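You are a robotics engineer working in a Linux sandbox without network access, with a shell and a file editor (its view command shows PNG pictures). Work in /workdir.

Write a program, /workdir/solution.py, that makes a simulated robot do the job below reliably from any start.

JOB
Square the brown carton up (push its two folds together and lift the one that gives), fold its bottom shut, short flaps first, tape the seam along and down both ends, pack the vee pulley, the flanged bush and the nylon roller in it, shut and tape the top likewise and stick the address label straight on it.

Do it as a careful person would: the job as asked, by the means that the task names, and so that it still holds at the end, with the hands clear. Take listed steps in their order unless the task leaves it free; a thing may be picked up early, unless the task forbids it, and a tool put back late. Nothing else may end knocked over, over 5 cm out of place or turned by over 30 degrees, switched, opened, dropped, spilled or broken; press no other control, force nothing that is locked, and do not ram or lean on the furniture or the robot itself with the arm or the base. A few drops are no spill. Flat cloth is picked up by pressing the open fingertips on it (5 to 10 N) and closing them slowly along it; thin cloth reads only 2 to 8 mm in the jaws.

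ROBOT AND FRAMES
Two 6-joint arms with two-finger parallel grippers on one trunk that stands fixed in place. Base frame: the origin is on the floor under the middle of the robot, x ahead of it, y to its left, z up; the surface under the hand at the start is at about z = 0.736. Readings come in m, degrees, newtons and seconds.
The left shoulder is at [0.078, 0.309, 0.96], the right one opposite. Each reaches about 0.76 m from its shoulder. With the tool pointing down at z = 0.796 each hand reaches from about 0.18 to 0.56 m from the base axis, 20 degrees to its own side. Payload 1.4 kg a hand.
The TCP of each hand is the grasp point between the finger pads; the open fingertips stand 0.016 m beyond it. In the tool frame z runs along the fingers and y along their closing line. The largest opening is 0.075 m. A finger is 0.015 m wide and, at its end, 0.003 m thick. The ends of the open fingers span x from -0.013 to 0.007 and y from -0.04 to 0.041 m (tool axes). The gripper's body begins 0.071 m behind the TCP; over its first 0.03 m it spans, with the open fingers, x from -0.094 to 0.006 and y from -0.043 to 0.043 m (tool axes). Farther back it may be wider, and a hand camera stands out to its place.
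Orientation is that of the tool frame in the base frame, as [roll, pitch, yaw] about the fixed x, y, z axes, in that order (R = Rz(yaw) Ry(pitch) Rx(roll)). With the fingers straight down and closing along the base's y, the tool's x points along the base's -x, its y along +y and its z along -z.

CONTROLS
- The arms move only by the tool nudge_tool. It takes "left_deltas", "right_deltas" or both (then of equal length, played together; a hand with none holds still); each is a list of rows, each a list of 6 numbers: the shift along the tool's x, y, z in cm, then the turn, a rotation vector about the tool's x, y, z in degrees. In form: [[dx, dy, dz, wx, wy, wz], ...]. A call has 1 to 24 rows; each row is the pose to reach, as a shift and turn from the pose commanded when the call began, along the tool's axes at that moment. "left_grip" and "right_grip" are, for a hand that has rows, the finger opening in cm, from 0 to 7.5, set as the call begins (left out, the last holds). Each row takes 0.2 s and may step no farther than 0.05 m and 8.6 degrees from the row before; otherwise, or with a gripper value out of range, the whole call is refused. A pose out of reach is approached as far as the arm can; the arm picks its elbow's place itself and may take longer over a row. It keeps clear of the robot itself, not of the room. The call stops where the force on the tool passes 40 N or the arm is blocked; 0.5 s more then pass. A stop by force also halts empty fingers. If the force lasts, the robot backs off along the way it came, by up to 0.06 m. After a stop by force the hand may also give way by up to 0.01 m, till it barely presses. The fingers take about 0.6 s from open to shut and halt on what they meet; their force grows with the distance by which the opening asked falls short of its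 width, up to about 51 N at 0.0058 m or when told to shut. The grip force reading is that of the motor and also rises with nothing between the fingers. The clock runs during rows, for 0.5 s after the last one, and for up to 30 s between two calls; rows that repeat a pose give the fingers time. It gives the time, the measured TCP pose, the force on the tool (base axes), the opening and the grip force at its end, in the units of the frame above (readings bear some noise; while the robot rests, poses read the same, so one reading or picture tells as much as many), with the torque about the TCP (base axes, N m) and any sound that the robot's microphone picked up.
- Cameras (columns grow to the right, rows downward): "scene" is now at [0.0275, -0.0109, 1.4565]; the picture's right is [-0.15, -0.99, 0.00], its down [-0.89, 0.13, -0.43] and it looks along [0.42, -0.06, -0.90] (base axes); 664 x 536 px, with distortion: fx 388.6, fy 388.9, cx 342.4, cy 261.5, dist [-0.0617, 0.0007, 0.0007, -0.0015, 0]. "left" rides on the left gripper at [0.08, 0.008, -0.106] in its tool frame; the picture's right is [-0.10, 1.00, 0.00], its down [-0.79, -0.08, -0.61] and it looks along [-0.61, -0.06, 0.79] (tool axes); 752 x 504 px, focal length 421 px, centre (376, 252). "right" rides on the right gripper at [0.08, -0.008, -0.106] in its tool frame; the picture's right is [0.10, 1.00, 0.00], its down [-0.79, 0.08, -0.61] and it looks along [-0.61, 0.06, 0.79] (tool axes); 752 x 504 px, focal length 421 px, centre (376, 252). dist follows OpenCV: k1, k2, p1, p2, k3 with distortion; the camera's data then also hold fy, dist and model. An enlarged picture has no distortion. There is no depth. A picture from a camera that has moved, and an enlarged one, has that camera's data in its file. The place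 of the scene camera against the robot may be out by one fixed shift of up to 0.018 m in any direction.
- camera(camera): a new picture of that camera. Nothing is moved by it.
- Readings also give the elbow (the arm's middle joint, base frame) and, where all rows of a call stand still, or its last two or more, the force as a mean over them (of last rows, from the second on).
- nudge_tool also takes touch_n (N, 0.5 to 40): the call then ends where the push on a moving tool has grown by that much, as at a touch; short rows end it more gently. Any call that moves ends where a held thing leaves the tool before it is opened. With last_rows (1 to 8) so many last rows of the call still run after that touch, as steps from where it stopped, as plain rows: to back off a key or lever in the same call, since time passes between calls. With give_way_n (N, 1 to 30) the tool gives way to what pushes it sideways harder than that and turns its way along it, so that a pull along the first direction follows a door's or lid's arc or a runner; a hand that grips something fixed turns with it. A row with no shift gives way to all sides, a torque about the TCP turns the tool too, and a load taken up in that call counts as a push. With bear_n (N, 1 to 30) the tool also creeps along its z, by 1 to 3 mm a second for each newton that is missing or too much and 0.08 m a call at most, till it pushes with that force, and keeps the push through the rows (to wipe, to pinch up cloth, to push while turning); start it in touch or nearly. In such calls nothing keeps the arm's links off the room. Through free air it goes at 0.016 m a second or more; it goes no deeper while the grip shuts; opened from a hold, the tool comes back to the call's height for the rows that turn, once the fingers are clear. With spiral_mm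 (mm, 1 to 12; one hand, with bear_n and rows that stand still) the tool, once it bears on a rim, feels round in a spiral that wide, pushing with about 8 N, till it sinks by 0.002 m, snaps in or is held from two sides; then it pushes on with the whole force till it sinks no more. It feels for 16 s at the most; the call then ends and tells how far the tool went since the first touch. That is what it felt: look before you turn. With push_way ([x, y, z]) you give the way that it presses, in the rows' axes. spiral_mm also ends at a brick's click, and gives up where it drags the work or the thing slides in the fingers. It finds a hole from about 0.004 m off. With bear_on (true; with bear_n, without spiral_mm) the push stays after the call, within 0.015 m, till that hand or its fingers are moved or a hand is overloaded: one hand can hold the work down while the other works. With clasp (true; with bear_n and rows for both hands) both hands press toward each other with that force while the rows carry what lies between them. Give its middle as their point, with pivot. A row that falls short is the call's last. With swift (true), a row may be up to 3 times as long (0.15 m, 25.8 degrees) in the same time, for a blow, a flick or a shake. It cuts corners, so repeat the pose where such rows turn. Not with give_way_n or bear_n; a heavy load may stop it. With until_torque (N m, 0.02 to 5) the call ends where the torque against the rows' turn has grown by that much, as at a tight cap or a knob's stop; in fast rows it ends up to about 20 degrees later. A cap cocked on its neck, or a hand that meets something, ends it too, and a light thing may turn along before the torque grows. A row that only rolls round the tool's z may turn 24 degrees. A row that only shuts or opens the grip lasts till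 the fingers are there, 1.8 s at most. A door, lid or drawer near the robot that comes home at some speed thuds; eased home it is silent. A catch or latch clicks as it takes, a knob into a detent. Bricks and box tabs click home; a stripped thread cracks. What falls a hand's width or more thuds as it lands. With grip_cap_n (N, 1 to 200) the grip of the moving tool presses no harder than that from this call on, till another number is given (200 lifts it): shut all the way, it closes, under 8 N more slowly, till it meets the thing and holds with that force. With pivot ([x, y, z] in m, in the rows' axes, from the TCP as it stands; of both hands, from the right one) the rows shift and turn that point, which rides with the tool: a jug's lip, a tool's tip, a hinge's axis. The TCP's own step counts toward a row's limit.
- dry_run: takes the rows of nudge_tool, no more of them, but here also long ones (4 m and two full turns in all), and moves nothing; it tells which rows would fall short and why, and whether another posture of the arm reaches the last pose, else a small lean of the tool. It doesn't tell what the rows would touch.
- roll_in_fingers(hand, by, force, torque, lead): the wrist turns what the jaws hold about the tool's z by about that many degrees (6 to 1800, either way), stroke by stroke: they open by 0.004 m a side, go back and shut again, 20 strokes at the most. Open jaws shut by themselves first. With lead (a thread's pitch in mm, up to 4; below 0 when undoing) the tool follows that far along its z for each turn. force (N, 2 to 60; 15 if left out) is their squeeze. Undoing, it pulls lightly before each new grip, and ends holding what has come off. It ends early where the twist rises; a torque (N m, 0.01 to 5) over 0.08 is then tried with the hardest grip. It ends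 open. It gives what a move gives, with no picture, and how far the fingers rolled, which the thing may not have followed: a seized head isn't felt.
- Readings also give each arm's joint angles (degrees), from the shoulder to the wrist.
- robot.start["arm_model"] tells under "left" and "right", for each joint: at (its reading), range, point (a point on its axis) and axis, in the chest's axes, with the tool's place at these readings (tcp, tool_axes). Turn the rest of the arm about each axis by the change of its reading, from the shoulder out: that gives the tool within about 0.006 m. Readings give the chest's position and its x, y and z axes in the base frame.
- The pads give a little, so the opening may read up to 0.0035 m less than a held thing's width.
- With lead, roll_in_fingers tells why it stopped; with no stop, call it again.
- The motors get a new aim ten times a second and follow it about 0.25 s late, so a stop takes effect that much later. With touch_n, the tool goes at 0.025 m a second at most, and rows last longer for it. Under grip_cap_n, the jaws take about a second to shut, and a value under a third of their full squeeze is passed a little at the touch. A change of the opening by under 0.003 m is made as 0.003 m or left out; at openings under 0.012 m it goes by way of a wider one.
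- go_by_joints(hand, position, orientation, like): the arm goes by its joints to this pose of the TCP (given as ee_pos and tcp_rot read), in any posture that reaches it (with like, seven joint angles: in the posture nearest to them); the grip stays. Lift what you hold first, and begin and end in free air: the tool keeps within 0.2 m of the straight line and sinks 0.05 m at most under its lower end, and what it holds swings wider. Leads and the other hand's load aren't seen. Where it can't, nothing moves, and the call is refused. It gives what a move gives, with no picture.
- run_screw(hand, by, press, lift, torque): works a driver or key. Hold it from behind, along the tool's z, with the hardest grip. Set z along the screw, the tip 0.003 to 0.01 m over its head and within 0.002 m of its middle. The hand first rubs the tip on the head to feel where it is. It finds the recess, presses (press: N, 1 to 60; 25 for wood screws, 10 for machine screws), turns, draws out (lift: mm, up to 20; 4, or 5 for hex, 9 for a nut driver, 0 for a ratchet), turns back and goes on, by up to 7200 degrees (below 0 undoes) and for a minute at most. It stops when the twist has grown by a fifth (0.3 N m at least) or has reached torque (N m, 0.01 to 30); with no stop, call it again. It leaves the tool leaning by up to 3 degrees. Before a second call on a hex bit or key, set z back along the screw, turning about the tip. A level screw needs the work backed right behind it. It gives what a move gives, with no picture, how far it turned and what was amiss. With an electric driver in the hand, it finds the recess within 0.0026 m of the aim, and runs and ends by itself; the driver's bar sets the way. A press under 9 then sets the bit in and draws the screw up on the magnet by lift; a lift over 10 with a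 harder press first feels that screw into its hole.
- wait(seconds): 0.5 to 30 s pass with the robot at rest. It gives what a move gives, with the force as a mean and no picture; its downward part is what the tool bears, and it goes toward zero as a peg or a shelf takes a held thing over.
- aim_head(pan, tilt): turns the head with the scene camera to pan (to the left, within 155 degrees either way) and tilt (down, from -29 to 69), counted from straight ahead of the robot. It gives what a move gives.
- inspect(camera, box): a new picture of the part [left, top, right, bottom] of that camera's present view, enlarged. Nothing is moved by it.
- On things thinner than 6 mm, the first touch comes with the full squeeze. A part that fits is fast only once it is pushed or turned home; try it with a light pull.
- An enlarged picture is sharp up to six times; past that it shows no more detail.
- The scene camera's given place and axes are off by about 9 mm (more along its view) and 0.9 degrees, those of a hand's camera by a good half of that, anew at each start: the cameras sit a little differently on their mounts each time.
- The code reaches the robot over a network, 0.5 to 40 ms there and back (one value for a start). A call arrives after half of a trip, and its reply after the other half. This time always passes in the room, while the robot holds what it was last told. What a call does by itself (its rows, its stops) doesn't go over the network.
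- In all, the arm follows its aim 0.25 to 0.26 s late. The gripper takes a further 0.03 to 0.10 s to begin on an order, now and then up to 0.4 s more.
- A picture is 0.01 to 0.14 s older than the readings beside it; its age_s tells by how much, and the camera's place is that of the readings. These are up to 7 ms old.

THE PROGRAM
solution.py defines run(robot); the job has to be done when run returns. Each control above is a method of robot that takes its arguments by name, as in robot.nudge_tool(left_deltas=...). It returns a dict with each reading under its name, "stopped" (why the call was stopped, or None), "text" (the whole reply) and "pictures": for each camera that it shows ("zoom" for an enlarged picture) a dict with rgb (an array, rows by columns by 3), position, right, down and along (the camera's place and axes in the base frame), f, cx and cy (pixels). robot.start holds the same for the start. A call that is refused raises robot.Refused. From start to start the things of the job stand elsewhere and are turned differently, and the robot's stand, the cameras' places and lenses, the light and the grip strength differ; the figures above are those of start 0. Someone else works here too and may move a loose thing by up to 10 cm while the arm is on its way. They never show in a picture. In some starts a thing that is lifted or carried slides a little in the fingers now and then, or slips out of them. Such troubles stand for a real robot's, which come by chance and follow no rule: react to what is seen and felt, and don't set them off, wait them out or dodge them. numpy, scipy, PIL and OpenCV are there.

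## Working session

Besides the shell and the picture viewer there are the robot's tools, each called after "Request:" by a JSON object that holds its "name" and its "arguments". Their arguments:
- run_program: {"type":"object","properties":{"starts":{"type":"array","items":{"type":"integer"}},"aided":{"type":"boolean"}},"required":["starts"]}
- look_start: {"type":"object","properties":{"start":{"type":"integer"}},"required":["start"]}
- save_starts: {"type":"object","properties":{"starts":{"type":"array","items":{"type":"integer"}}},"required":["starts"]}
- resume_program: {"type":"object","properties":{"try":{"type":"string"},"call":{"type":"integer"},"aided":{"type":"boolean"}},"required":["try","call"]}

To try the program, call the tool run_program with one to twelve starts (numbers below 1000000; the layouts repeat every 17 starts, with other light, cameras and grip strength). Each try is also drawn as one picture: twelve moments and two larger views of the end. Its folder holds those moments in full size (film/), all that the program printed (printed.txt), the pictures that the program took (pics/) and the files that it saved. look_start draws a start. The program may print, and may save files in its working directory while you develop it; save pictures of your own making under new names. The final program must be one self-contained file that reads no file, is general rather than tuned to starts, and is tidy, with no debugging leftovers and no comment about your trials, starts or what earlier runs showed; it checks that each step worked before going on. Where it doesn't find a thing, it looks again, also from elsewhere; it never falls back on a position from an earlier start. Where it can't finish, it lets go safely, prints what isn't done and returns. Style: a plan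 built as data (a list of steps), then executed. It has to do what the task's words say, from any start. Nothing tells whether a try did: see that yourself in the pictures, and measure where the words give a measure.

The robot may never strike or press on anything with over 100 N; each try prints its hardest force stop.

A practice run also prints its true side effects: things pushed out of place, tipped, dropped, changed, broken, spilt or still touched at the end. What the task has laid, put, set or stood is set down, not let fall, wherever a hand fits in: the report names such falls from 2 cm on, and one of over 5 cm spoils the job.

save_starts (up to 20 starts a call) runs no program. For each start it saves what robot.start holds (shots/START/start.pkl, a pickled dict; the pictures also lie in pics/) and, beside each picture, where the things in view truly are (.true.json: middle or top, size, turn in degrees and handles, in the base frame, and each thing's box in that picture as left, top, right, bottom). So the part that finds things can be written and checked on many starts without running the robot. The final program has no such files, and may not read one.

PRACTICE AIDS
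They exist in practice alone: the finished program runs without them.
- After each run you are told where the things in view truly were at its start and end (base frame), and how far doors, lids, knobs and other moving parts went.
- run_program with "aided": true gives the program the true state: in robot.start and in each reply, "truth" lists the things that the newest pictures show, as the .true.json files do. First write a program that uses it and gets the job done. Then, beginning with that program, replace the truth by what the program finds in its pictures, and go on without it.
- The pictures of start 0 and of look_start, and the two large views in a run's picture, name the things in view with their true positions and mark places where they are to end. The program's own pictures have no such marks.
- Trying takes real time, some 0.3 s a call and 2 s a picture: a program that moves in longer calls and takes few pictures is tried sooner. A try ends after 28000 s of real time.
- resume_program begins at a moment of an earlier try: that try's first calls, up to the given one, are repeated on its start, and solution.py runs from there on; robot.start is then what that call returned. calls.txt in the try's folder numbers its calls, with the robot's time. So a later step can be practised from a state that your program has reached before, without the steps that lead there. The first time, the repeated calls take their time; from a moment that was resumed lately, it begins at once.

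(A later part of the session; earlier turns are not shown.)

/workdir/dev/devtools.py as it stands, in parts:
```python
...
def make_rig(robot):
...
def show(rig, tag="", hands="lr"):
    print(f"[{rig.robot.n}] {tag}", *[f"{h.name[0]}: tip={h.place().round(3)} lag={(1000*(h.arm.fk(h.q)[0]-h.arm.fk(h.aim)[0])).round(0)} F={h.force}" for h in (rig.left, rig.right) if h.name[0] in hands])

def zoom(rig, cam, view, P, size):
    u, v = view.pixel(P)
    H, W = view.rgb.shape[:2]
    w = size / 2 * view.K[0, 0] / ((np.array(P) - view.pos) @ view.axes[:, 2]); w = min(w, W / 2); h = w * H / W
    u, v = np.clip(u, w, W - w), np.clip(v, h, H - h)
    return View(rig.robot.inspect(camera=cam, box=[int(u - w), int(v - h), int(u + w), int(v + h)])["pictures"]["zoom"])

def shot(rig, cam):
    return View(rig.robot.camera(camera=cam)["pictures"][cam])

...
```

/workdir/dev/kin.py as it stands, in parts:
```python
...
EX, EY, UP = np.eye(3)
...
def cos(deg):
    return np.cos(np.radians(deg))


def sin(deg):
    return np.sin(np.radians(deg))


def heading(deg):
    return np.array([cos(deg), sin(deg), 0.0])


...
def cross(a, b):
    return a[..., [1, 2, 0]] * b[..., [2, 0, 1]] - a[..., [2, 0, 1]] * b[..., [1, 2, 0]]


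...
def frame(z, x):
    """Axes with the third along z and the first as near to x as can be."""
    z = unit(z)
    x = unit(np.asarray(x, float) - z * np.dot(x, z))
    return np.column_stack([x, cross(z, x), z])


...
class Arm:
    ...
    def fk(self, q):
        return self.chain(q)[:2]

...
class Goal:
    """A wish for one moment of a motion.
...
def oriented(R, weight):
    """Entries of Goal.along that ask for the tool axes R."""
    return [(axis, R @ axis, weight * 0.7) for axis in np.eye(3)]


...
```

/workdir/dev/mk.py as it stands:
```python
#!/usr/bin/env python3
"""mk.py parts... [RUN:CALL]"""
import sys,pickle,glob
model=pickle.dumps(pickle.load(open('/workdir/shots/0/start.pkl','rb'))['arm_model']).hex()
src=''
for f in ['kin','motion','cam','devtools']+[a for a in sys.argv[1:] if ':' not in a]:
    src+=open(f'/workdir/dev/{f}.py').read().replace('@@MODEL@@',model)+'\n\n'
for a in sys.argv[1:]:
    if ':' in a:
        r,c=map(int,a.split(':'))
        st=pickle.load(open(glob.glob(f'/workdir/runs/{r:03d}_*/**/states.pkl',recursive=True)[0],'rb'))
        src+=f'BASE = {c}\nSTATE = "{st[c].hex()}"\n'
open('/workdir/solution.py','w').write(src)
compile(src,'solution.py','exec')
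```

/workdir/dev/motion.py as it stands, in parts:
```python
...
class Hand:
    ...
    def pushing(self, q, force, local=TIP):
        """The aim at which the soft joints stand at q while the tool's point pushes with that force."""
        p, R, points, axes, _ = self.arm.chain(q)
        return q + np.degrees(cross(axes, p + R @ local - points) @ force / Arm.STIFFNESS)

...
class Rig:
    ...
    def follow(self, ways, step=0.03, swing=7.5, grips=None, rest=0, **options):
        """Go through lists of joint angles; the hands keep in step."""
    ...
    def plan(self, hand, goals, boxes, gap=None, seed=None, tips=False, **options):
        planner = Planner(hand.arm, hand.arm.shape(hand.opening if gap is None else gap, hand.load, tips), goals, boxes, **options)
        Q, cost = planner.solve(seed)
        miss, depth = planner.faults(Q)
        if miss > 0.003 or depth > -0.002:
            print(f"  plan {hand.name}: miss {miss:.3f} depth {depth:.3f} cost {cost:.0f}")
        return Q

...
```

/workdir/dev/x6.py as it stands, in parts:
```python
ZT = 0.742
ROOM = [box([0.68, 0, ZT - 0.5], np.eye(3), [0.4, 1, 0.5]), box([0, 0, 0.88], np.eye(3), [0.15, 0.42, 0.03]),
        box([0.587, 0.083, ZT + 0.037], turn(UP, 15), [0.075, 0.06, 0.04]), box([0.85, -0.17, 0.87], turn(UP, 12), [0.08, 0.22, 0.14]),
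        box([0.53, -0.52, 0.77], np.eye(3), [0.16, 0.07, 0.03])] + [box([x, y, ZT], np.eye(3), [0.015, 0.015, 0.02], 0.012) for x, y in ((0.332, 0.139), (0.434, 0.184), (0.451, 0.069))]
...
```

```bash
cd /workdir && cat dev/motion.py dev/cam.py dev/devtools.py dev/x6.py dev/e7.py dev/e8.py dev/off.py dev/tile.py
```

```text
# ---------------------------------------------------------------- moving


class Failed(Exception):
    """A step did not work out."""


class Hand:
    """One arm's readings and what it was last told."""

    def __init__(self, name, start):
        self.name = name
        self.side = 1 if name == "left" else -1
        self.arm = Arm(start["arm_model"][name], np.array(start["chest position"]))
        self.read(start)
        self.aim, self.opening, self.load = self.q, self.gap, []

    def read(self, reply):
        self.q = np.array(reply[self.name + "_joint angles"], float)[Arm.LIVE]
        self.force = np.array(reply[self.name + "_ft_force"], float)
        self.gap = float(reply[self.name + "_finger_gap"])

    def place(self, local=TIP):
        p, R = self.arm.fk(self.q)
        return p + R @ local

    def pushing(self, q, force, local=TIP):
        """The aim at which the soft joints stand at q while the tool's point pushes with that force."""
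        p, R, points, axes, _ = self.arm.chain(q)
        return q + np.degrees(cross(axes, p + R @ local - points) @ force / Arm.STIFFNESS)

    def balls(self, q=None, room=0.01):
        shape = self.arm.shape(self.opening, self.load)
        centres = self.arm.cover(self.arm.chain(self.q if q is None else q), shape)
        return [ball(c, r + room) for c, r in zip(centres, shape[2])]


class Rig:
    """Both arms, moved by joint angles."""

    def __init__(self, robot):
        self.robot = robot
        self.left, self.right = Hand("left", robot.start), Hand("right", robot.start)

    def other(self, hand):
        return self.right if hand is self.left else self.left

    def note(self, reply):
        self.left.read(reply)
        self.right.read(reply)
        return reply

    def play(self, tracks, grips=None, **options):
        """Send equally long lists of joint angles, one entry a row. Gives why it stopped, if it did."""
        n = len(next(iter(tracks.values())))
        for first in range(0, n, 24):
            args = dict(options)
            for hand, track in tracks.items():
                p0, R0 = hand.arm.fk(hand.aim)
                poses = [hand.arm.fk(q) for q in track[first:first + 24]]
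                args[hand.name + "_deltas"] = [np.r_[100 * R0.T @ (p - p0), np.degrees(rotvec(R0.T @ R))].tolist() for p, R in poses]
                if grips and hand in grips and first == 0:
                    hand.opening = grips[hand]
                    args[hand.name + "_grip"] = 100 * grips[hand]
            stopped = self.note(self.robot.nudge_tool(**args))["stopped"]
            for hand, track in tracks.items():
                hand.aim = hand.q if stopped else track[first:first + 24][-1]
            if stopped:
                return stopped
        return None

    def follow(self, ways, step=0.03, swing=7.5, grips=None, rest=0, **options):
        """Go through lists of joint angles; the hands keep in step."""
        legs = max(len(way) for way in ways.values())
        ways = {h: [h.aim] + [np.clip(way[min(i, len(way) - 1)], *(h.arm.range + [2, -2]).T) for i in range(legs)] for h, way in ways.items()}
        tracks = {h: [] for h in ways}
        for i in range(legs):
            for n in range(1, 400):
                part = {h: np.linspace(way[i], way[i + 1], n + 1) for h, way in ways.items()}
                poses = [[h.arm.fk(q) for q in qs] for h, qs in part.items()]
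                if all(d <= step and a <= swing for ps in poses for d, a in map(apart, ps, ps[1:])):
                    break
            for h in ways:
                tracks[h] += list(part[h][1:])
        return self.play({h: t + t[-1:] * rest for h, t in tracks.items()}, grips, **options)

    def grip(self, hand, gap, **options):
        return self.play({hand: [hand.aim]}, {hand: gap}, **options)

    def plan(self, hand, goals, boxes, gap=None, seed=None, tips=False, **options):
        planner = Planner(hand.arm, hand.arm.shape(hand.opening if gap is None else gap, hand.load, tips), goals, boxes, **options)
        Q, cost = planner.solve(seed)
        miss, depth = planner.faults(Q)
        if miss > 0.003 or depth > -0.002:
            print(f"  plan {hand.name}: miss {miss:.3f} depth {depth:.3f} cost {cost:.0f}")
        return Q

    def route(self, hand, q, boxes, gap, partner):
        """Joint angles that lead round the boxes to q."""
        n, best = len(partner), None
        shape = hand.arm.shape(gap, hand.load)
        t = np.linspace(0, 1, n)[:, None]
        goals = [Goal(avoid=self.other(hand).balls(at)) for at in partner]
        goals[0].fixed, goals[-1].fixed = hand.q, q
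        planner = Planner(hand.arm, shape, goals, boxes, smooth=0.25, margin=0.025)
        line = hand.q + t * (q - hand.q)
        for rise in (0.0, 0.5, 1.0):
            arch = rise * np.sin(np.pi * t) * (np.array([0, 0, 80, 50, 90, 0]) - line) * [0, 1, 1, 0.5, 0, 0]
            Q, cost = planner.refine(line + arch)
            fine = np.vstack([Q[:-1] + s * np.diff(Q, axis=0) for s in (0.33, 0.66, 1.0)])
            probe = Planner(hand.arm, shape, [Goal(avoid=g.avoid) for g in goals[1:]] * 3, boxes)
            cost += 1e8 * max(0, probe.faults(fine)[1]) ** 2
            if best is None or cost < best[1]:
                best = Q, cost
        return best[0]

    def travel(self, targets, boxes, grips=None):
        """Take the hands through free air to the given joint angles."""
        n = 12
        paths = {h: np.linspace(h.q, targets.get(h, h.q), n) for h in (self.left, self.right)}
        for h, q in targets.items():
            paths[h] = self.route(h, q, boxes, (grips or {}).get(h, h.opening), paths[self.other(h)])
        return self.follow({h: paths[h][1:] for h in targets}, step=0.045, swing=8.4, grips=grips)
import cv2

class View:
    """A picture with its camera's data."""

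    def __init__(self, pic):
        self.rgb = np.asarray(pic["rgb"]) if "rgb" in pic else None
        self.pos = np.array(pic["position"], float)
        self.axes = Rot.from_matrix(np.column_stack([pic["right"], pic["down"], pic["along"]])).as_matrix()
        self.K = np.array([[pic["f"], 0, pic["cx"]], [0, pic.get("fy", pic["f"]), pic["cy"]], [0, 0, 1.0]])
        self.dist = np.array(pic.get("dist", np.zeros(5)), float)

    def pixel(self, points):
        points = np.asarray(points, float)
        c = (points.reshape(-1, 3) - self.pos) @ self.axes
        x, y = c[:, 0] / c[:, 2], c[:, 1] / c[:, 2]
        k1, k2, p1, p2, k3 = self.dist
        r2 = np.minimum(x * x + y * y, 3.0)
        k = 1 + r2 * (k1 + r2 * (k2 + r2 * k3))
        u = x * k + 2 * p1 * x * y + p2 * (r2 + 2 * x * x)
        v = y * k + p1 * (r2 + 2 * y * y) + 2 * p2 * x * y
        out = np.column_stack([self.K[0, 0] * u + self.K[0, 2], self.K[1, 1] * v + self.K[1, 2]])
        out[c[:, 2] <= 0.005] = -1e4
        return out.reshape(points.shape[:-1] + (2,))

    def ray(self, pixels):
        pixels = np.asarray(pixels, float)
        xy = cv2.undistortPoints(pixels.reshape(-1, 1, 2), self.K, self.dist).reshape(-1, 2)
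        return (np.column_stack([xy, np.ones(len(xy))]) @ self.axes.T).reshape(pixels.shape[:-1] + (3,))

    def at_height(self, pixels, z):
        d = self.ray(pixels)
        return self.pos + d * ((z - self.pos[2]) / d[..., 2:])
import pickle, json, time
np.set_printoptions(precision=4, suppress=True, linewidth=170)
STD = set("stopped text clock truth pictures".split()) | {"chest position", "chest axes", "head pan, tilt"} | {
    f"{h}_{k}" for h in ("left", "right") for k in ("ee_pos", "tcp_rot", "ft_force", "wrist_torque", "finger_gap", "gripper_force", "joint angles", "elbow")}
ARM_MODEL0 = pickle.loads(bytes.fromhex("@@MODEL@@"))

class Spy:
    """Logs all calls (development only)."""
    def __init__(self, robot, base=0):
        self._r, self.log, self.Refused, self.n = robot, [], robot.Refused, base
        self.start = dict(robot.start)
        self.start.setdefault("arm_model", ARM_MODEL0)
        self.truth, self.states, self.keep = {}, {}, None
        self._take(self.start)
    def _take(self, r):
        if r.get("truth"):
            self.fresh = {t["name"]: t for t in r["truth"]}
            self.truth.update(self.fresh)
    def __getattr__(self, name):
        def call(**kw):
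            if self.keep is not None:
                self.states[self.n] = pickle.dumps(self.keep())
            self.n += 1
            r = getattr(self._r, name)(**kw)
            self._take(r)
            for cam, pic in r.get("pictures", {}).items():
                if name in ("camera", "inspect"):
                    stem = f"p{self.n:04d}_{kw['camera'][0]}{'z' if cam == 'zoom' else ''}"
                    cv2.imwrite(stem + ".png", np.asarray(pic["rgb"])[..., ::-1], [cv2.IMWRITE_PNG_COMPRESSION, 1])
                    json.dump({k: np.asarray(v).tolist() for k, v in pic.items() if k != "rgb"}, open(stem + ".json", "w"))
            self.log.append((self.n, name, kw, {k: v for k, v in r.items() if k not in ("pictures", "text")}))
            extra = {k: v for k, v in r.items() if k not in STD and "joints allow" not in k}
            if name not in ("inspect", "camera") and (extra or r["stopped"]):
                print(f"  [{self.n}] {name} stopped={r['stopped']} {extra}"[:420])
            return r
        return call
    def save(self):
        pickle.dump(self.log, open("log.pkl", "wb"))
        if self.keep is not None:
            self.states[self.n] = pickle.dumps(self.keep())
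        pickle.dump(self.states, open("states.pkl", "wb"))

def make_rig(robot):
    rig = Rig(robot)
    hands = rig.left, rig.right
    if globals().get("STATE"):
        for h, s in zip(hands, pickle.loads(bytes.fromhex(STATE))):
            h.aim, h.opening, h.load = s
    robot.keep = lambda: [(h.aim, h.opening, h.load) for h in hands]
    return rig

def show(rig, tag="", hands="lr"):
    print(f"[{rig.robot.n}] {tag}", *[f"{h.name[0]}: tip={h.place().round(3)} lag={(1000*(h.arm.fk(h.q)[0]-h.arm.fk(h.aim)[0])).round(0)} F={h.force}" for h in (rig.left, rig.right) if h.name[0] in hands])

def zoom(rig, cam, view, P, size):
    u, v = view.pixel(P)
    H, W = view.rgb.shape[:2]
    w = size / 2 * view.K[0, 0] / ((np.array(P) - view.pos) @ view.axes[:, 2]); w = min(w, W / 2); h = w * H / W
    u, v = np.clip(u, w, W - w), np.clip(v, h, H - h)
    return View(rig.robot.inspect(camera=cam, box=[int(u - w), int(v - h), int(u + w), int(v + h)])["pictures"]["zoom"])

def shot(rig, cam):
    return View(rig.robot.camera(camera=cam)["pictures"][cam])

def carton_state(rig):
    T = rig.robot.fresh
    s = " ".join(f"{''.join(w[0] for w in n.split()[2:])}={t['now']:.0f}" for n, t in sorted(T.items()) if "now" in t and "carton" in n)
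    c = T.get("brown carton")
    return s + (f" c={c['centre']} yaw={c['yaw']} tilt={c['tilt']}" if c else "")

def run(robot):
    spy = Spy(robot, globals().get("BASE", 0))
    try:
        main(spy)
    finally:
        spy.save()
ZT = 0.742
ROOM = [box([0.68, 0, ZT - 0.5], np.eye(3), [0.4, 1, 0.5]), box([0, 0, 0.88], np.eye(3), [0.15, 0.42, 0.03]),
        box([0.587, 0.083, ZT + 0.037], turn(UP, 15), [0.075, 0.06, 0.04]), box([0.85, -0.17, 0.87], turn(UP, 12), [0.08, 0.22, 0.14]),
        box([0.53, -0.52, 0.77], np.eye(3), [0.16, 0.07, 0.03])] + [box([x, y, ZT], np.eye(3), [0.015, 0.015, 0.02], 0.012) for x, y in ((0.332, 0.139), (0.434, 0.184), (0.451, 0.069))]
def true_panels(rig):
    """Boxes of the carton's panels from the truth."""
    T = rig.robot.fresh; out = []
    for n, t in T.items():
        if "carton" in n and "pivot" in t:
            a = unit(t["axis"]); d = np.array(t["centre"]) - t["pivot"]; d -= a * (d @ a)
            long = "front" in n or "back" in n
            out.append(box(t["centre"], frame(a, d), [np.linalg.norm(d), 0.002, 0.048 if "wall" in n else (0.105 if long else 0.075)]))
    return out
def main(robot):
    rig = make_rig(robot); L, R = rig.left, rig.right
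    T = robot.truth["brown carton"]
    c = np.array(T["centre"]); c[2] = ZT
    u = heading(T["yaw"]); w = cross(UP, u)
    rig.note(robot.aim_head(pan=-20, tilt=55))
    def lean(d, deg, wt=0.2): return oriented(frame(d * sin(deg) - UP * cos(deg), -w), wt)
    A = c - 0.105 * u; B = c + 0.105 * u
    def tube(a):
        d = u * cos(a) + UP * sin(a)
        return [box(A + 0.08 * d, frame(w, d), [0.07, 0.002, 0.12]), box(A + 0.15 * d + 0.1 * u, frame(w, u), [0.1, 0.002, 0.12])]
    angles = [15, 30, 50, 70, 90, 105, 120]
    QL = rig.plan(L, [Goal(A - 0.02 * u + 0.04 * UP, lean(u, 25)), Goal(A - 0.02 * u + 0.002 * UP, lean(u, 25))] + [Goal(A - 0.003 * u + 0.002 * UP, lean(u, 25), avoid=tube(a)) for a in angles]
                  + [Goal(A - 0.1 * u + 0.05 * UP - 0.03 * w, lean(u, 60), avoid=tube(120)), Goal(A - 0.2 * u + 0.12 * UP - 0.05 * w, lean(u, 40), avoid=tube(150))], ROOM, gap=0)
    arc = lambda a, r=0.15: B + r * (u * cos(a) + UP * sin(a))
    QR = rig.plan(R, [Goal(arc(0, 0.17) + 0.04 * UP, lean(-u, 15)), Goal(arc(0, 0.17) + 0.002 * UP, lean(-u, 15)), Goal(arc(0, 0.153) + 0.002 * UP, lean(-u, 15))]
                  + [Goal(arc(a, 0.145), lean(-u, 15 - a / 6)) for a in angles + [135, 150, 160]], ROOM, gap=0)
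    print(QL.round(0))
    rig.travel({L: QL[0], R: QR[0]}, ROOM, grips={L: 0, R: 0}); show(rig)
    sv = shot(rig, "scene")
    rig.follow({L: [L.pushing(QL[1], -2 * UP)], R: [R.pushing(QR[1], -2 * UP)]}, step=0.015); show(rig)
    for F in (5, 10, 15, 20):
        rig.follow({L: [L.pushing(QL[2], F * u - 2 * UP)], R: [R.pushing(QR[2], -F * u + (F > 5) * 3 * UP)]}, step=0.015); show(rig, F); print(carton_state(rig))
        if robot.fresh["brown carton left wall"]["now"] > 5: break
    zoom(rig, "scene", sv, B - 0.08 * u + 0.05 * UP, 0.55)
    for i, a in enumerate(angles):
        if a in (50, 90, 120):
            rig.follow({L: [L.pushing(q, 1 * u - 2 * UP) for q in QL[1 + i:3 + i]], R: [R.pushing(q, -2 * unit(arc(a) - A)) for q in QR[2 + i:4 + i]]}, step=0.02); print(a, carton_state(rig))
    zoom(rig, "scene", sv, B - 0.08 * u + 0.05 * UP, 0.55)
    rig.follow({L: QL[-2:]}, step=0.02); show(rig); print(carton_state(rig))
    rig.follow({R: [R.pushing(q, -2 * UP) for q in QR[-3:-1]]}, step=0.015); show(rig); print(carton_state(rig))
    zoom(rig, "scene", sv, B - 0.08 * u + 0.05 * UP, 0.55)
    rig.follow({R: QR[-3:-10:-1]}, step=0.02); show(rig); print(carton_state(rig))
    zoom(rig, "scene", sv, B - 0.08 * u + 0.05 * UP, 0.55)
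def main(robot):
    rig = make_rig(robot); L, R = rig.left, rig.right
    sv = shot(rig, "scene")
    T = robot.fresh
    u = heading(T["brown carton"]["yaw"]); w = cross(UP, u)
    c0 = (np.array(T["brown carton left wall"]["centre"]) + T["brown carton right wall"]["centre"]) / 2
    panels = true_panels(rig)
    c1 = np.array([0.44, -0.19, ZT + 0.123])
    stages = [(c0, 0), (c0 + 0.05 * UP, 8)] + [(c0 + (c1 - c0) * a / 90 * [1, 1, 0] + 0.1 * UP, a) for a in (30, 55, 80)] + [(c1 + 0.02 * UP, 90), (c1, 90)]
    Q = {}
    for h in (L, R):
        s = h.side; goals = []
        for (c, a), out in [(stages[0], 0.03)] + [(st, 0) for st in stages] + [(stages[-1], 0.03), ((c1 + 0.02 * UP, 90), 0.07)]:
            Rr = turn(u, -a); d = Rr @ (w * cos(20) - UP * sin(20)); z = d * cos(50) + s * u * sin(50)
            moved = [box(c + Rr @ (np.array(b[0]) - c0), Rr @ b[1], b[2]) for b in panels]
            goals.append(Goal(c - s * u * (0.109 + out), oriented(frame(z, cross(d, u)), 0.3), avoid=moved))
        Q[h] = rig.plan(h, goals, ROOM, gap=0)
    rig.travel({h: Q[h][0] for h in Q}, ROOM + panels); show(rig)
    rig.follow({h: [Q[h][1], h.pushing(Q[h][1], 4 * h.side * u)] for h in Q}, step=0.01); show(rig); print(carton_state(rig))
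    zoom(rig, "scene", sv, c1, 0.6)
    rig.follow({h: [h.pushing(q, 4 * h.side * u) for q in Q[h][2:5]] for h in Q}, step=0.02, swing=5); show(rig); print(carton_state(rig))
    zoom(rig, "scene", sv, c1, 0.6)
    rig.follow({h: [h.pushing(q, 4 * h.side * u) for q in Q[h][5:8]] for h in Q}, step=0.015, swing=5); show(rig); print(carton_state(rig))
    zoom(rig, "scene", sv, c1, 0.6)
    rig.follow({h: Q[h][8:] for h in Q}, step=0.015); show(rig); print(carton_state(rig))
    zoom(rig, "scene", sv, c1, 0.6)
import sys,json,glob,pickle,os
for f in ['kin','motion','cam']: exec(open(f'/workdir/dev/{f}.py').read())
from PIL import Image
np.set_printoptions(precision=4,suppress=True,linewidth=170)
def load(path):
    d=json.load(open(path.replace('.png','.json'))); d['rgb']=np.array(Image.open(path).convert('RGB')); return View(d)
def rundir(n): return sorted(glob.glob(f'/workdir/runs/{int(n):03d}_*'))[0]
def ortho(v,c,z,half,res,grid=0.01):
    n=int(2*half/res); a=(np.arange(n)-n/2)*res
    X,Y=np.meshgrid(c[0]-a,c[1]-a,indexing='ij')
    uv=v.pixel(np.dstack([X,Y,np.full_like(X,z)])).astype(np.float32)
    im=cv2.remap(v.rgb,uv[...,0],uv[...,1],cv2.INTER_CUBIC)
    if grid:
        for k in range(-60,61):
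            i=int(round(n/2-k*grid/res))
            if 0<=i<n:
                w=0.6 if k%5==0 else 0.2
                im[i]=im[i]*(1-w)+w*np.array([0,255,255]); im[:,i]=im[:,i]*(1-w)+w*np.array([0,255,255])
    return im
def save(im,name='a'): Image.fromarray(im).save(f'/workdir/my/{name}.png')
_d=pickle.load(open('/workdir/shots/0/start.pkl','rb'))
AL=Arm(_d['arm_model']['left'],np.array(_d['chest position'])); AR=Arm(_d['arm_model']['right'],np.array(_d['chest position']))
def truth(s):
    T={}
    for c in ['scene','left','right']:
        for t in json.load(open(f'/workdir/shots/{s}/pics/000_{c}.true.json'))['things']: T.setdefault(t['name'],t)
    return T
#!/usr/bin/env python3
"""tile.py RUN [cols] [scale] [call numbers or a-b ...] -> my/a.png"""
import sys,glob,os,re
from PIL import Image,ImageDraw
run=sorted(glob.glob(f'/workdir/runs/{int(sys.argv[1]):03d}_*'))[0] if sys.argv[1]!='last' else sorted(glob.glob('/workdir/runs/*'),key=lambda s:int(os.path.basename(s).split('_')[0]))[-1]
cols=int(sys.argv[2]);sc=float(sys.argv[3])
fs=sorted(glob.glob(run+'/**/p[0-9]*.png',recursive=True))
num=lambda f:int(os.path.basename(f)[1:5])
sel=[]
for a in sys.argv[4:]:
    if '-' in a: x,y=map(int,a.split('-')); sel+=[f for f in fs if x<=num(f)<=y]
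    else: sel+=[f for f in fs if num(f)==int(a)]
if len(sys.argv)<=4: sel=[f for f in fs if num(f)>0]
ims=[Image.open(f) for f in sel]
w=int(max(i.size[0] for i in ims)*sc);h=int(max(i.size[1] for i in ims)*sc)
W=Image.new('RGB',(w*min(cols,len(ims)),h*((len(ims)+cols-1)//cols)))
for j,(f,im) in enumerate(zip(sel,ims)):
    im=im.resize((int(im.size[0]*sc),int(im.size[1]*sc)),Image.LANCZOS)
    d=ImageDraw.Draw(im);d.rectangle([0,0,62,12],fill='black');d.text((1,0),os.path.basename(f)[:-4],fill='yellow')
    W.paste(im,((j%cols)*w,(j//cols)*h))
W.save('/workdir/my/a.png');print(run,len(sel),W.size)
```

View /workdir/start0/pics/000_scene.png

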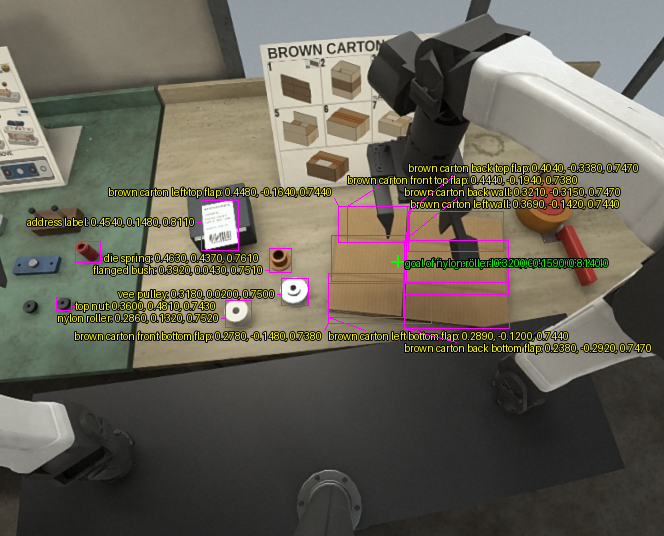

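```bash
cd /workdir && sed -i 's|c0 = (np.array(T\["brown carton left wall"\]\["centre"\]) + T\["brown carton right wall"\]\["centre"\]) / 2|c0 = np.array(T["brown carton left wall"]["centre"]) + 0.106 * u|' dev/e8.py && dev/mk.py x6 e8 10:17 && ls my; cat shots/0/pics/000_scene.true.json | head -c 5000
```

```text
a.png
sheet0.png
sheet1.png
sheet2.png
{"time_s": 0.0, "things": [{"name": "brown carton", "centre": [0.361, -0.171, 0.738], "size": [0.21, 0.096, 0.004], "yaw": -105.0, "tilt": 0, "foot_top_z": [0.736, 0.739]}, {"name": "vee pulley", "centre": [0.318, 0.02, 0.75], "size": [0.054, 0.054, 0.028], "yaw": -1.0, "tilt": 0, "foot_top_z": [0.736, 0.764], "box": [281, 278, 308, 305]}, {"name": "brown carton inside", "top": [0.32, -0.159, 0.814], "size": [0.198, 0.138], "yaw": -105.0}, {"name": "flanged bush", "centre": [0.392, 0.043, 0.751], "size": [0.046, 0.046, 0.03], "yaw": -118.0, "tilt": 0, "foot_top_z": [0.736, 0.766], "box": [269, 248, 291, 272]}, {"name": "nylon roller", "centre": [0.286, 0.132, 0.752], "size": [0.044, 0.044, 0.032], "yaw": 162.0, "tilt": 0, "foot_top_z": [0.736, 0.768], "box": [225, 300, 251, 327]}, {"name": "address label", "centre": [0.454, 0.148, 0.811], "size": [0.062, 0.1, 0.0], "yaw": -85.0, "tilt": 0, "foot_top_z": [0.81, 0.812], "box": [201, 200, 238, 250]}, {"name": "brown carton left bottom flap", "centre": [0.289, -0.12, 0.744], "handles": [[0.254, -0.135, 0.745]], "moves": "turns", "axis": [-0.27, -0.96, 0.03], "pivot": [0.326, -0.13, 0.744], "now": 0.0, "shut_open": [90.0, 0.0], "box": [328, 273, 403, 317]}, {"name": "brown carton front bottom flap", "centre": [0.278, -0.148, 0.738], "handles": [[0.258, -0.107, 0.738]], "moves": "turns", "axis": [0.27, 0.96, 0.0], "pivot": [0.314, -0.158, 0.738], "now": 0.0, "shut_open": [90.0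, 0.0], "box": [328, 283, 431, 323]}, {"name": "brown carton left wall", "centre": [0.369, -0.142, 0.744], "moves": "turns", "axis": [-0.96, 0.27, 0.0], "pivot": [0.349, -0.214, 0.745], "now": 2.0, "shut_open": [90.0, 0.0], "box": [331, 235, 406, 281]}, {"name": "top nut", "centre": [0.36, 0.481, 0.743], "size": [0.026, 0.026, 0.014], "yaw": 87.0, "tilt": 0, "foot_top_z": [0.736, 0.75], "box": [56, 297, 71, 310]}, {"name": "brown carton back bottom flap", "centre": [0.238, -0.292, 0.747], "handles": [[0.2, -0.317, 0.747]], "moves": "turns", "axis": [-0.27, -0.96, 0.0], "pivot": [0.274, -0.302, 0.747], "now": 0.0, "shut_open": [90.0, 0.0], "box": [404, 282, 509, 328]}, {"name": "brown carton back wall", "centre": [0.321, -0.315, 0.747], "moves": "turns", "axis": [-0.96, 0.27, 0.0], "pivot": [0.293, -0.416, 0.745], "now": 178.0, "shut_open": [90.0, 0.0], "box": [404, 240, 508, 294]}, {"name": "die spring", "centre": [0.463, 0.437, 0.761], "size": [0.025, 0.025, 0.05], "yaw": -93.0, "tilt": 0, "foot_top_z": [0.736, 0.786], "box": [75, 241, 100, 262]}, {"name": "brown carton left top flap", "centre": [0.448, -0.164, 0.744], "handles": [[0.477, -0.171, 0.744]], "moves": "turns", "axis": [0.27, 0.96, -0.03], "pivot": [0.411, -0.153, 0.744], "now": 0.0, "shut_open": [90.0, 0.0], "box": [338, 206, 407, 242]}, {"name": "brown carton front top flap", "centre": [0.444, -0.194, 0.738], "handles": [[0.473, -0.202, 0.738]], "moves": "turns", "axis": [-0.27, -0.96, 0.0], "pivot": [0.407, -0.183, 0.738], "now": 0.0, "shut_open": [90.0, 0.0], "box": [347, 206, 409, 242]}, {"name": "brown carton back top flap", "centre": [0.404, -0.338, 0.747], "handles": [[0.433, -0.346, 0.747]], "moves": "turns", "axis": [0.27, 0.96, 0.0], "pivot": [0.367, -0.328, 0.747], "now": 0.0, "shut_open": [90.0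, 0.0], "box": [408, 211, 503, 251]}]}
```

Request:
{"name": "resume_program", "arguments": {"try": "010_start6", "call": 17, "aided": true}}

```text
start 6: the program ran to its end; ended at 47 s after 10 calls; force stops 0; side effects: none; picture: runs/012_start6/film.png
truly, at the start (base frame, m): brown carton middle [0.444, -0.187, 0.744], turned -96.0 degrees; vee pulley middle [0.332, 0.139, 0.756], turned -128.0 degrees; brown carton inside top [0.403, -0.182, 0.82], turned -96.0 degrees; flanged bush middle [0.434, 0.184, 0.757], turned 146.0 degrees; nylon roller middle [0.451, 0.069, 0.758], turned -34.0 degrees; address label middle [0.555, 0.074, 0.817], turned -75.0 degrees; top nut middle [0.378, 0.557, 0.749], turned 94.0 degrees; brown carton left bottom flap middle [0.366, -0.148, 0.75], turned to 0.0 degrees (shut 90.0, open 0.0); brown carton front bottom flap middle [0.359, -0.178, 0.744], turned to 0.0 degrees (shut 90.0, open 0.0); die spring middle [0.485, 0.524, 0.767], turned -86.0 degrees; brown carton left wall middle [0.448, -0.157, 0.75], turned to 2.0 degrees (shut 90.0, open 0.0); brown carton back bottom flap middle [0.343, -0.327, 0.753], turned to 0.0 degrees (shut 90.0, open 0.0); brown carton back wall middle [0.429, -0.336, 0.753], turned to 178.0 degrees (shut 90.0, open 0.0); strip guide middle [0.343, 0.71, 0.747], turned -80.0 degrees; backing plate middle [0.468, 0.643, 0.752], turned -89.0 degrees; brown carton left top flap middle [0.53, -0.165, 0.75], turned to 0.0 degrees (shut 90.0, open 0.0)
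truly, at the end (base frame, m): brown carton middle [0.43, -0.082, 0.744], turned -94.0 degrees; vee pulley middle [0.332, 0.139, 0.756], turned -128.0 degrees; flanged bush middle [0.434, 0.184, 0.757], turned 146.0 degrees; nylon roller middle [0.449, 0.076, 0.758], turned -35.0 degrees; address label middle [0.554, 0.075, 0.817], turned -75.0 degrees; brown carton left wall middle [0.434, -0.023, 0.806], turned to 51.5 degrees (shut 90.0, open 0.0); brown carton left top flap middle [0.516, -0.03, 0.805], turned to 2.4 degrees (shut 90.0, open 0.0); brown carton left bottom flap middle [0.352, -0.017, 0.806], turned to 0.0 degrees (shut 90.0, open 0.0); brown carton right wall middle [0.419, -0.235, 0.803], turned to 51.5 degrees (shut 90.0, open 0.0); brown carton back wall middle [0.423, -0.175, 0.865], turned to 128.5 degrees (shut 90.0, open 0.0); brown carton right top flap middle [0.501, -0.241, 0.803], turned to -0.0 degrees (shut 90.0, open 0.0); brown carton front top flap middle [0.516, -0.089, 0.744], turned to 0.2 degrees (shut 90.0, open 0.0); brown carton back top flap middle [0.509, -0.182, 0.866], turned to -1.0 degrees (shut 90.0, open 0.0); brown carton front bottom flap middle [0.343, -0.076, 0.744], turned to 0.4 degrees (shut 90.0, open 0.0); brown carton right bottom flap middle [0.336, -0.229, 0.803], turned to -0.0 degrees (shut 90.0, open 0.0); label feeder middle [0.586, 0.084, 0.779], turned -75.0 degrees
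truly, parts that move: brown carton left bottom flap turns from 90 (shut) to 0 (open) degrees: 0 at the start, 0 to 0 on the way, 0 at the end; brown carton front bottom flap turns from 90 (shut) to 0 (open) degrees: 0 at the start, 0 to 0.5 on the way, 0.4 at the end; brown carton left wall turns from 90 (shut) to 0 (open) degrees: 2 at the start, 2 to 61.8 on the way, 51.5 at the end; brown carton back bottom flap turns from 90 (shut) to 0 (open) degrees: 0 at the start, 0 to 0 on the way, 0 at the end; brown carton back wall turns from 90 (shut) to 0 (open) degrees: 178 at the start, 118.2 to 178 on the way, 128.5 at the end; brown carton left top flap turns from 90 (shut) to 0 (open) degrees: 0 at the start, 0 to 2.4 on the way, 2.4 at the end; brown carton right wall turns from 90 (shut) to 0 (open) degrees: 61.8 at the start, 51.5 to 61.8 on the way, 51.5 at the end; brown carton right bottom flap turns from 90 (shut) to 0 (open) degrees: -0 at the start, -0 to -0 on the way, -0 at the end
  plan right: miss 0.005 depth 0.016 cost 22371
[19]  l: tip=[ 0.444 -0.001  0.819] lag=[ 3. -2.  6.] F=[1.  0.  2.4] r: tip=[ 0.43  -0.279  0.814] lag=[ 3. -3.  1.] F=[ 0.8 -0.5  0.8]
[20]  l: tip=[ 0.436 -0.034  0.822] lag=[ 4. 10. -1.] F=[-1.6  2.2  1.5] r: tip=[ 0.424 -0.245  0.812] lag=[ 2. -8. -3.] F=[-1.5  0.  -0.5]
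bbf=0 btf=-1 bw=122 fbf=0 ftf=0 lbf=0 ltf=1 lw=58 rbf=-0 rtf=-0 rw=58 c=[0.434, -0.097, 0.747] yaw=-92.0 tilt=2
[22]  l: tip=[ 0.437 -0.075  0.924] lag=[-2. -0.  2.] F=[-5.   1.8  0.4] r: tip=[ 0.427 -0.265  0.92 ] lag=[-1.  3.  2.] F=[-2.4  2.8  0. ]
bbf=0 btf=-1 bw=122 fbf=0 ftf=0 lbf=0 ltf=1 lw=58 rbf=-0 rtf=-0 rw=58 c=[0.431, -0.091, 0.744] yaw=-91.0 tilt=0
[24]  l: tip=[ 0.44  -0.095  0.88 ] lag=[-1. -2.  9.] F=[ 2.3 -1.3  0.3] r: tip=[ 0.434 -0.283  0.88 ] lag=[ 1. -0.  9.] F=[0.4 0.2 0.8]
bbf=0 btf=-1 bw=123 fbf=0 ftf=0 lbf=0 ltf=1 lw=57 rbf=-0 rtf=-0 rw=57 c=[0.431, -0.091, 0.744] yaw=-91.0 tilt=0
[26]  l: tip=[ 0.449 -0.014  0.878] lag=[-0. -3. -7.] F=[ 5.3 -1.9 -0.9] r: tip=[ 0.431 -0.37   0.889] lag=[ 0. -1.  3.] F=[-3.8  1.2 -0.6]
btf=-1 bw=128 fbf=0 ftf=0 lbf=0 ltf=2 lw=52 rbf=-0 rtf=-0 rw=52 c=[0.43, -0.082, 0.744] yaw=-94.0 tilt=0
```

```bash
cd /workdir && dev/tile.py last 2 0.8 21-27
```

```text
/workdir/runs/012_start6 4 (1062, 856)
```

View /workdir/my/a.png

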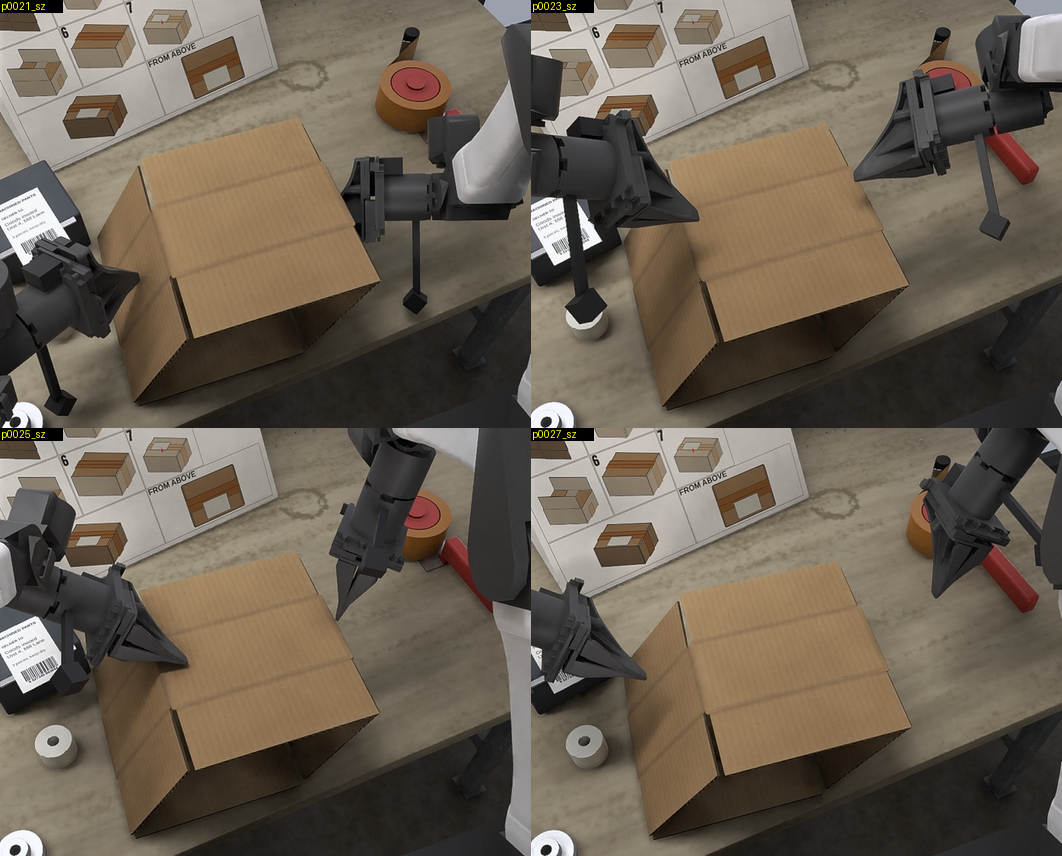

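```bash
cd /workdir && cat runs/010_start6/printed.txt; cat runs/010_start6/calls.txt | cut -c1-100
```

```text
  plan left: miss 0.003 depth 0.016 cost 3170
[[ 33.  73.  35.  61.  68.  29.]
 [ 34.  79.  31.  60.  69.  26.]
 [ 35.  77.  35.  55.  68.  31.]
 [ 35.  75.  41.  51.  68.  32.]
 [ 35.  72.  46.  46.  68.  32.]
 [ 34.  69.  52.  41.  68.  34.]
 [ 32.  68.  58.  34.  58.  28.]
 [ 29.  62.  85.  -8.  43.  17.]
 [ 28.  63.  91. -23.  41.  32.]
 [ 20.  46.  95.  15.  47.  17.]
 [  9.  38.  87.  50.  50.   5.]]
[2]  l: tip=[ 0.458 -0.06   0.787] lag=[1. 2. 5.] F=[-5.1  2.3  0.2] r: tip=[ 0.418 -0.462  0.788] lag=[ 2. -1.  6.] F=[-0.4  1.8  1.5]
[4]  l: tip=[ 0.458 -0.058  0.746] lag=[ 3. -0. 11.] F=[ 2.  -2.   3.2] r: tip=[ 0.413 -0.46   0.745] lag=[ 0. -3.  9.] F=[ 1.1 -0.9  0.9]
[5] 5 l: tip=[ 0.455 -0.08   0.746] lag=[ 6. 22. -0.] F=[7.4 2.8 3.4] r: tip=[ 0.415 -0.451  0.745] lag=[ -6. -28.   7.] F=[-0.7 -6.7 -2.7]
bbf=0 btf=-0 bw=178 fbf=0 ftf=0 lbf=0 ltf=0 lw=2 c=[0.443, -0.186, 0.744] yaw=-95.0 tilt=0
[6] 10 l: tip=[ 0.455 -0.081  0.746] lag=[ 12.  48. -14.] F=[-5.6 14.2  2.1] r: tip=[ 0.418 -0.449  0.746] lag=[ -9. -42.   6.] F=[  2.2 -10.4  -2.1]
bbf=0 btf=-0 bw=178 fbf=0 ftf=0 lbf=0 ltf=0 lw=2 c=[0.444, -0.186, 0.745] yaw=-95.0 tilt=0
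[7] 15 l: tip=[ 0.454 -0.083  0.747] lag=[ 19.  71. -28.] F=[9.7 9.5 3. ] r: tip=[ 0.42  -0.447  0.748] lag=[ -8. -62.  13.] F=[ -2.7 -15.5  -0.9]
bbf=0 btf=-0 bw=178 fbf=0 ftf=0 lbf=0 ltf=0 lw=2 c=[0.445, -0.186, 0.745] yaw=-95.0 tilt=0
[8] 20 l: tip=[ 0.453 -0.084  0.747] lag=[ 28.  94. -45.] F=[-4.8 24.4  3. ] r: tip=[ 0.421 -0.445  0.747] lag=[ -8. -83.  16.] F=[ -1.3 -19.5  -1.1]
bbf=0 btf=-0 bw=178 fbf=0 ftf=0 lbf=0 ltf=0 lw=2 c=[0.445, -0.186, 0.745] yaw=-95.0 tilt=1
50 bbf=0 btf=0 bw=178 fbf=0 ftf=0 lbf=0 ltf=0 lw=2 c=[0.446, -0.179, 0.776] yaw=-94.0 tilt=17
90 bbf=0 btf=0 bw=178 fbf=0 ftf=0 lbf=0 ltf=0 lw=2 c=[0.448, -0.159, 0.793] yaw=-95.0 tilt=27
120 bbf=0 btf=-0 bw=62 fbf=0 ftf=0 lbf=0 ltf=0 lw=118 c=[0.445, -0.177, 0.749] yaw=-95.0 tilt=3
[14]  l: tip=[0.423 0.118 0.855] lag=[-3. -4. -7.] F=[ 1.  -0.8 -0.7] r: tip=[ 0.436 -0.221  0.869] lag=[ -6. -10.   4.] F=[-1.7 -1.8  1.5]
bbf=0 btf=0 bw=74 fbf=0 ftf=0 lbf=0 lw=106 rbf=-0 rtf=-0 rw=106 c=[0.439, -0.15, 0.744] yaw=-90.0 tilt=0
[15]  l: tip=[0.423 0.118 0.855] lag=[-3. -4. -7.] F=[ 0.1  0.4 -1.6] r: tip=[ 0.441 -0.184  0.821] lag=[ -5. -17.  12.] F=[-2.8 -4.9  2. ]
btf=-2 bw=58 fbf=0 ftf=0 lbf=0 ltf=8 lw=122 rbf=-0 rtf=-0 rw=122 c=[0.44, -0.128, 0.744] yaw=-91.0 tilt=0
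[17]  l: tip=[0.423 0.118 0.855] lag=[-3. -4. -7.] F=[ 0.7 -0.5 -0.5] r: tip=[ 0.42  -0.417  0.824] lag=[-0. -1.  9.] F=[-0.1  0.8  1.1]
bbf=0 bw=118 lbf=0 ltf=1 lw=62 rbf=-0 rtf=-0 rw=62 c=[0.436, -0.103, 0.744] yaw=-93.0 tilt=0
1 1.1 s aim_head
2 7.7 s nudge_tool
3 7.7 s camera
4 10.3 s nudge_tool
5 11.8 s nudge_tool
6 13.0 s nudge_tool
7 14.2 s nudge_tool
8 15.5 s nudge_tool
9 15.5 s inspect
10 17.9 s nudge_tool
11 19.6 s nudge_tool
12 21.5 s nudge_tool
13 21.5 s inspect
14 25.0 s nudge_tool
15 26.7 s nudge_tool
16 26.7 s inspect
17 30.9 s nudge_tool
18 30.9 s inspect
```

```bash
cd /workdir && cat > dev/e9.py <<'EOF'
def main(robot):
    rig = make_rig(robot); L, R = rig.left, rig.right
    sv = shot(rig, "scene")
    T = robot.fresh["brown carton"]
    c = np.array(T["centre"]); c[2] = ZT
    u = heading(T["yaw"]); w = cross(UP, u)
    def lean(d, deg, wt=0.3): return oriented(frame(d * sin(deg) - UP * cos(deg), -w), wt)
    A = c - 0.105 * u; C = c + 0.255 * u
    def st(tag):
        T = robot.fresh; show(rig, tag)
        print("     ", {n[13:]: t["now"] for n, t in T.items() if "wall" in n}, T["brown carton"]["centre"], T["brown carton"]["tilt"],
              "lean", [round(np.degrees(np.arcsin(h.arm.fk(h.q)[1][:, 2] @ u * h.side)), 1) for h in (L, R)])
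    QL = rig.plan(L, [Goal(A - 0.003 * u + 0.002 * UP, lean(u, 25))], ROOM, gap=0, seed=L.q)
    QR = rig.plan(R, [Goal(C + 0.003 * u + z * UP, lean(-u, 20)) for z in (0.002, 0.03)], ROOM, gap=0, seed=R.q)
    rig.follow({L: [L.pushing(QL[0], 3 * u - 2 * UP)], R: [R.pushing(QR[0], -3 * u - 1 * UP)]}, step=0.01); st("touch")
    rig.follow({R: [R.pushing(QR[1], -3 * u + 1 * UP)]}, step=0.01); st("lift")
    for cam, P in (("left", A), ("right", C + 0.03 * UP)):
        v = shot(rig, cam); zoom(rig, cam, v, P, 0.06)
    for F in (1, 6, 9, 12, 15, 18, 21, 24, 27, 30):
        rig.follow({L: [L.pushing(QL[0], F * u + (0.08 * F - 2) * UP)], R: [R.pushing(QR[1], -F * u + (0.5 - 0.08 * F) * UP)]}, step=0.015); st(F)
        if robot.fresh["brown carton left wall"]["now"] > 8: break
    zoom(rig, "scene", sv, c + 0.05 * UP, 0.55)
EOF
dev/mk.py x6 e9 10:4
```

```text
(no output)
```

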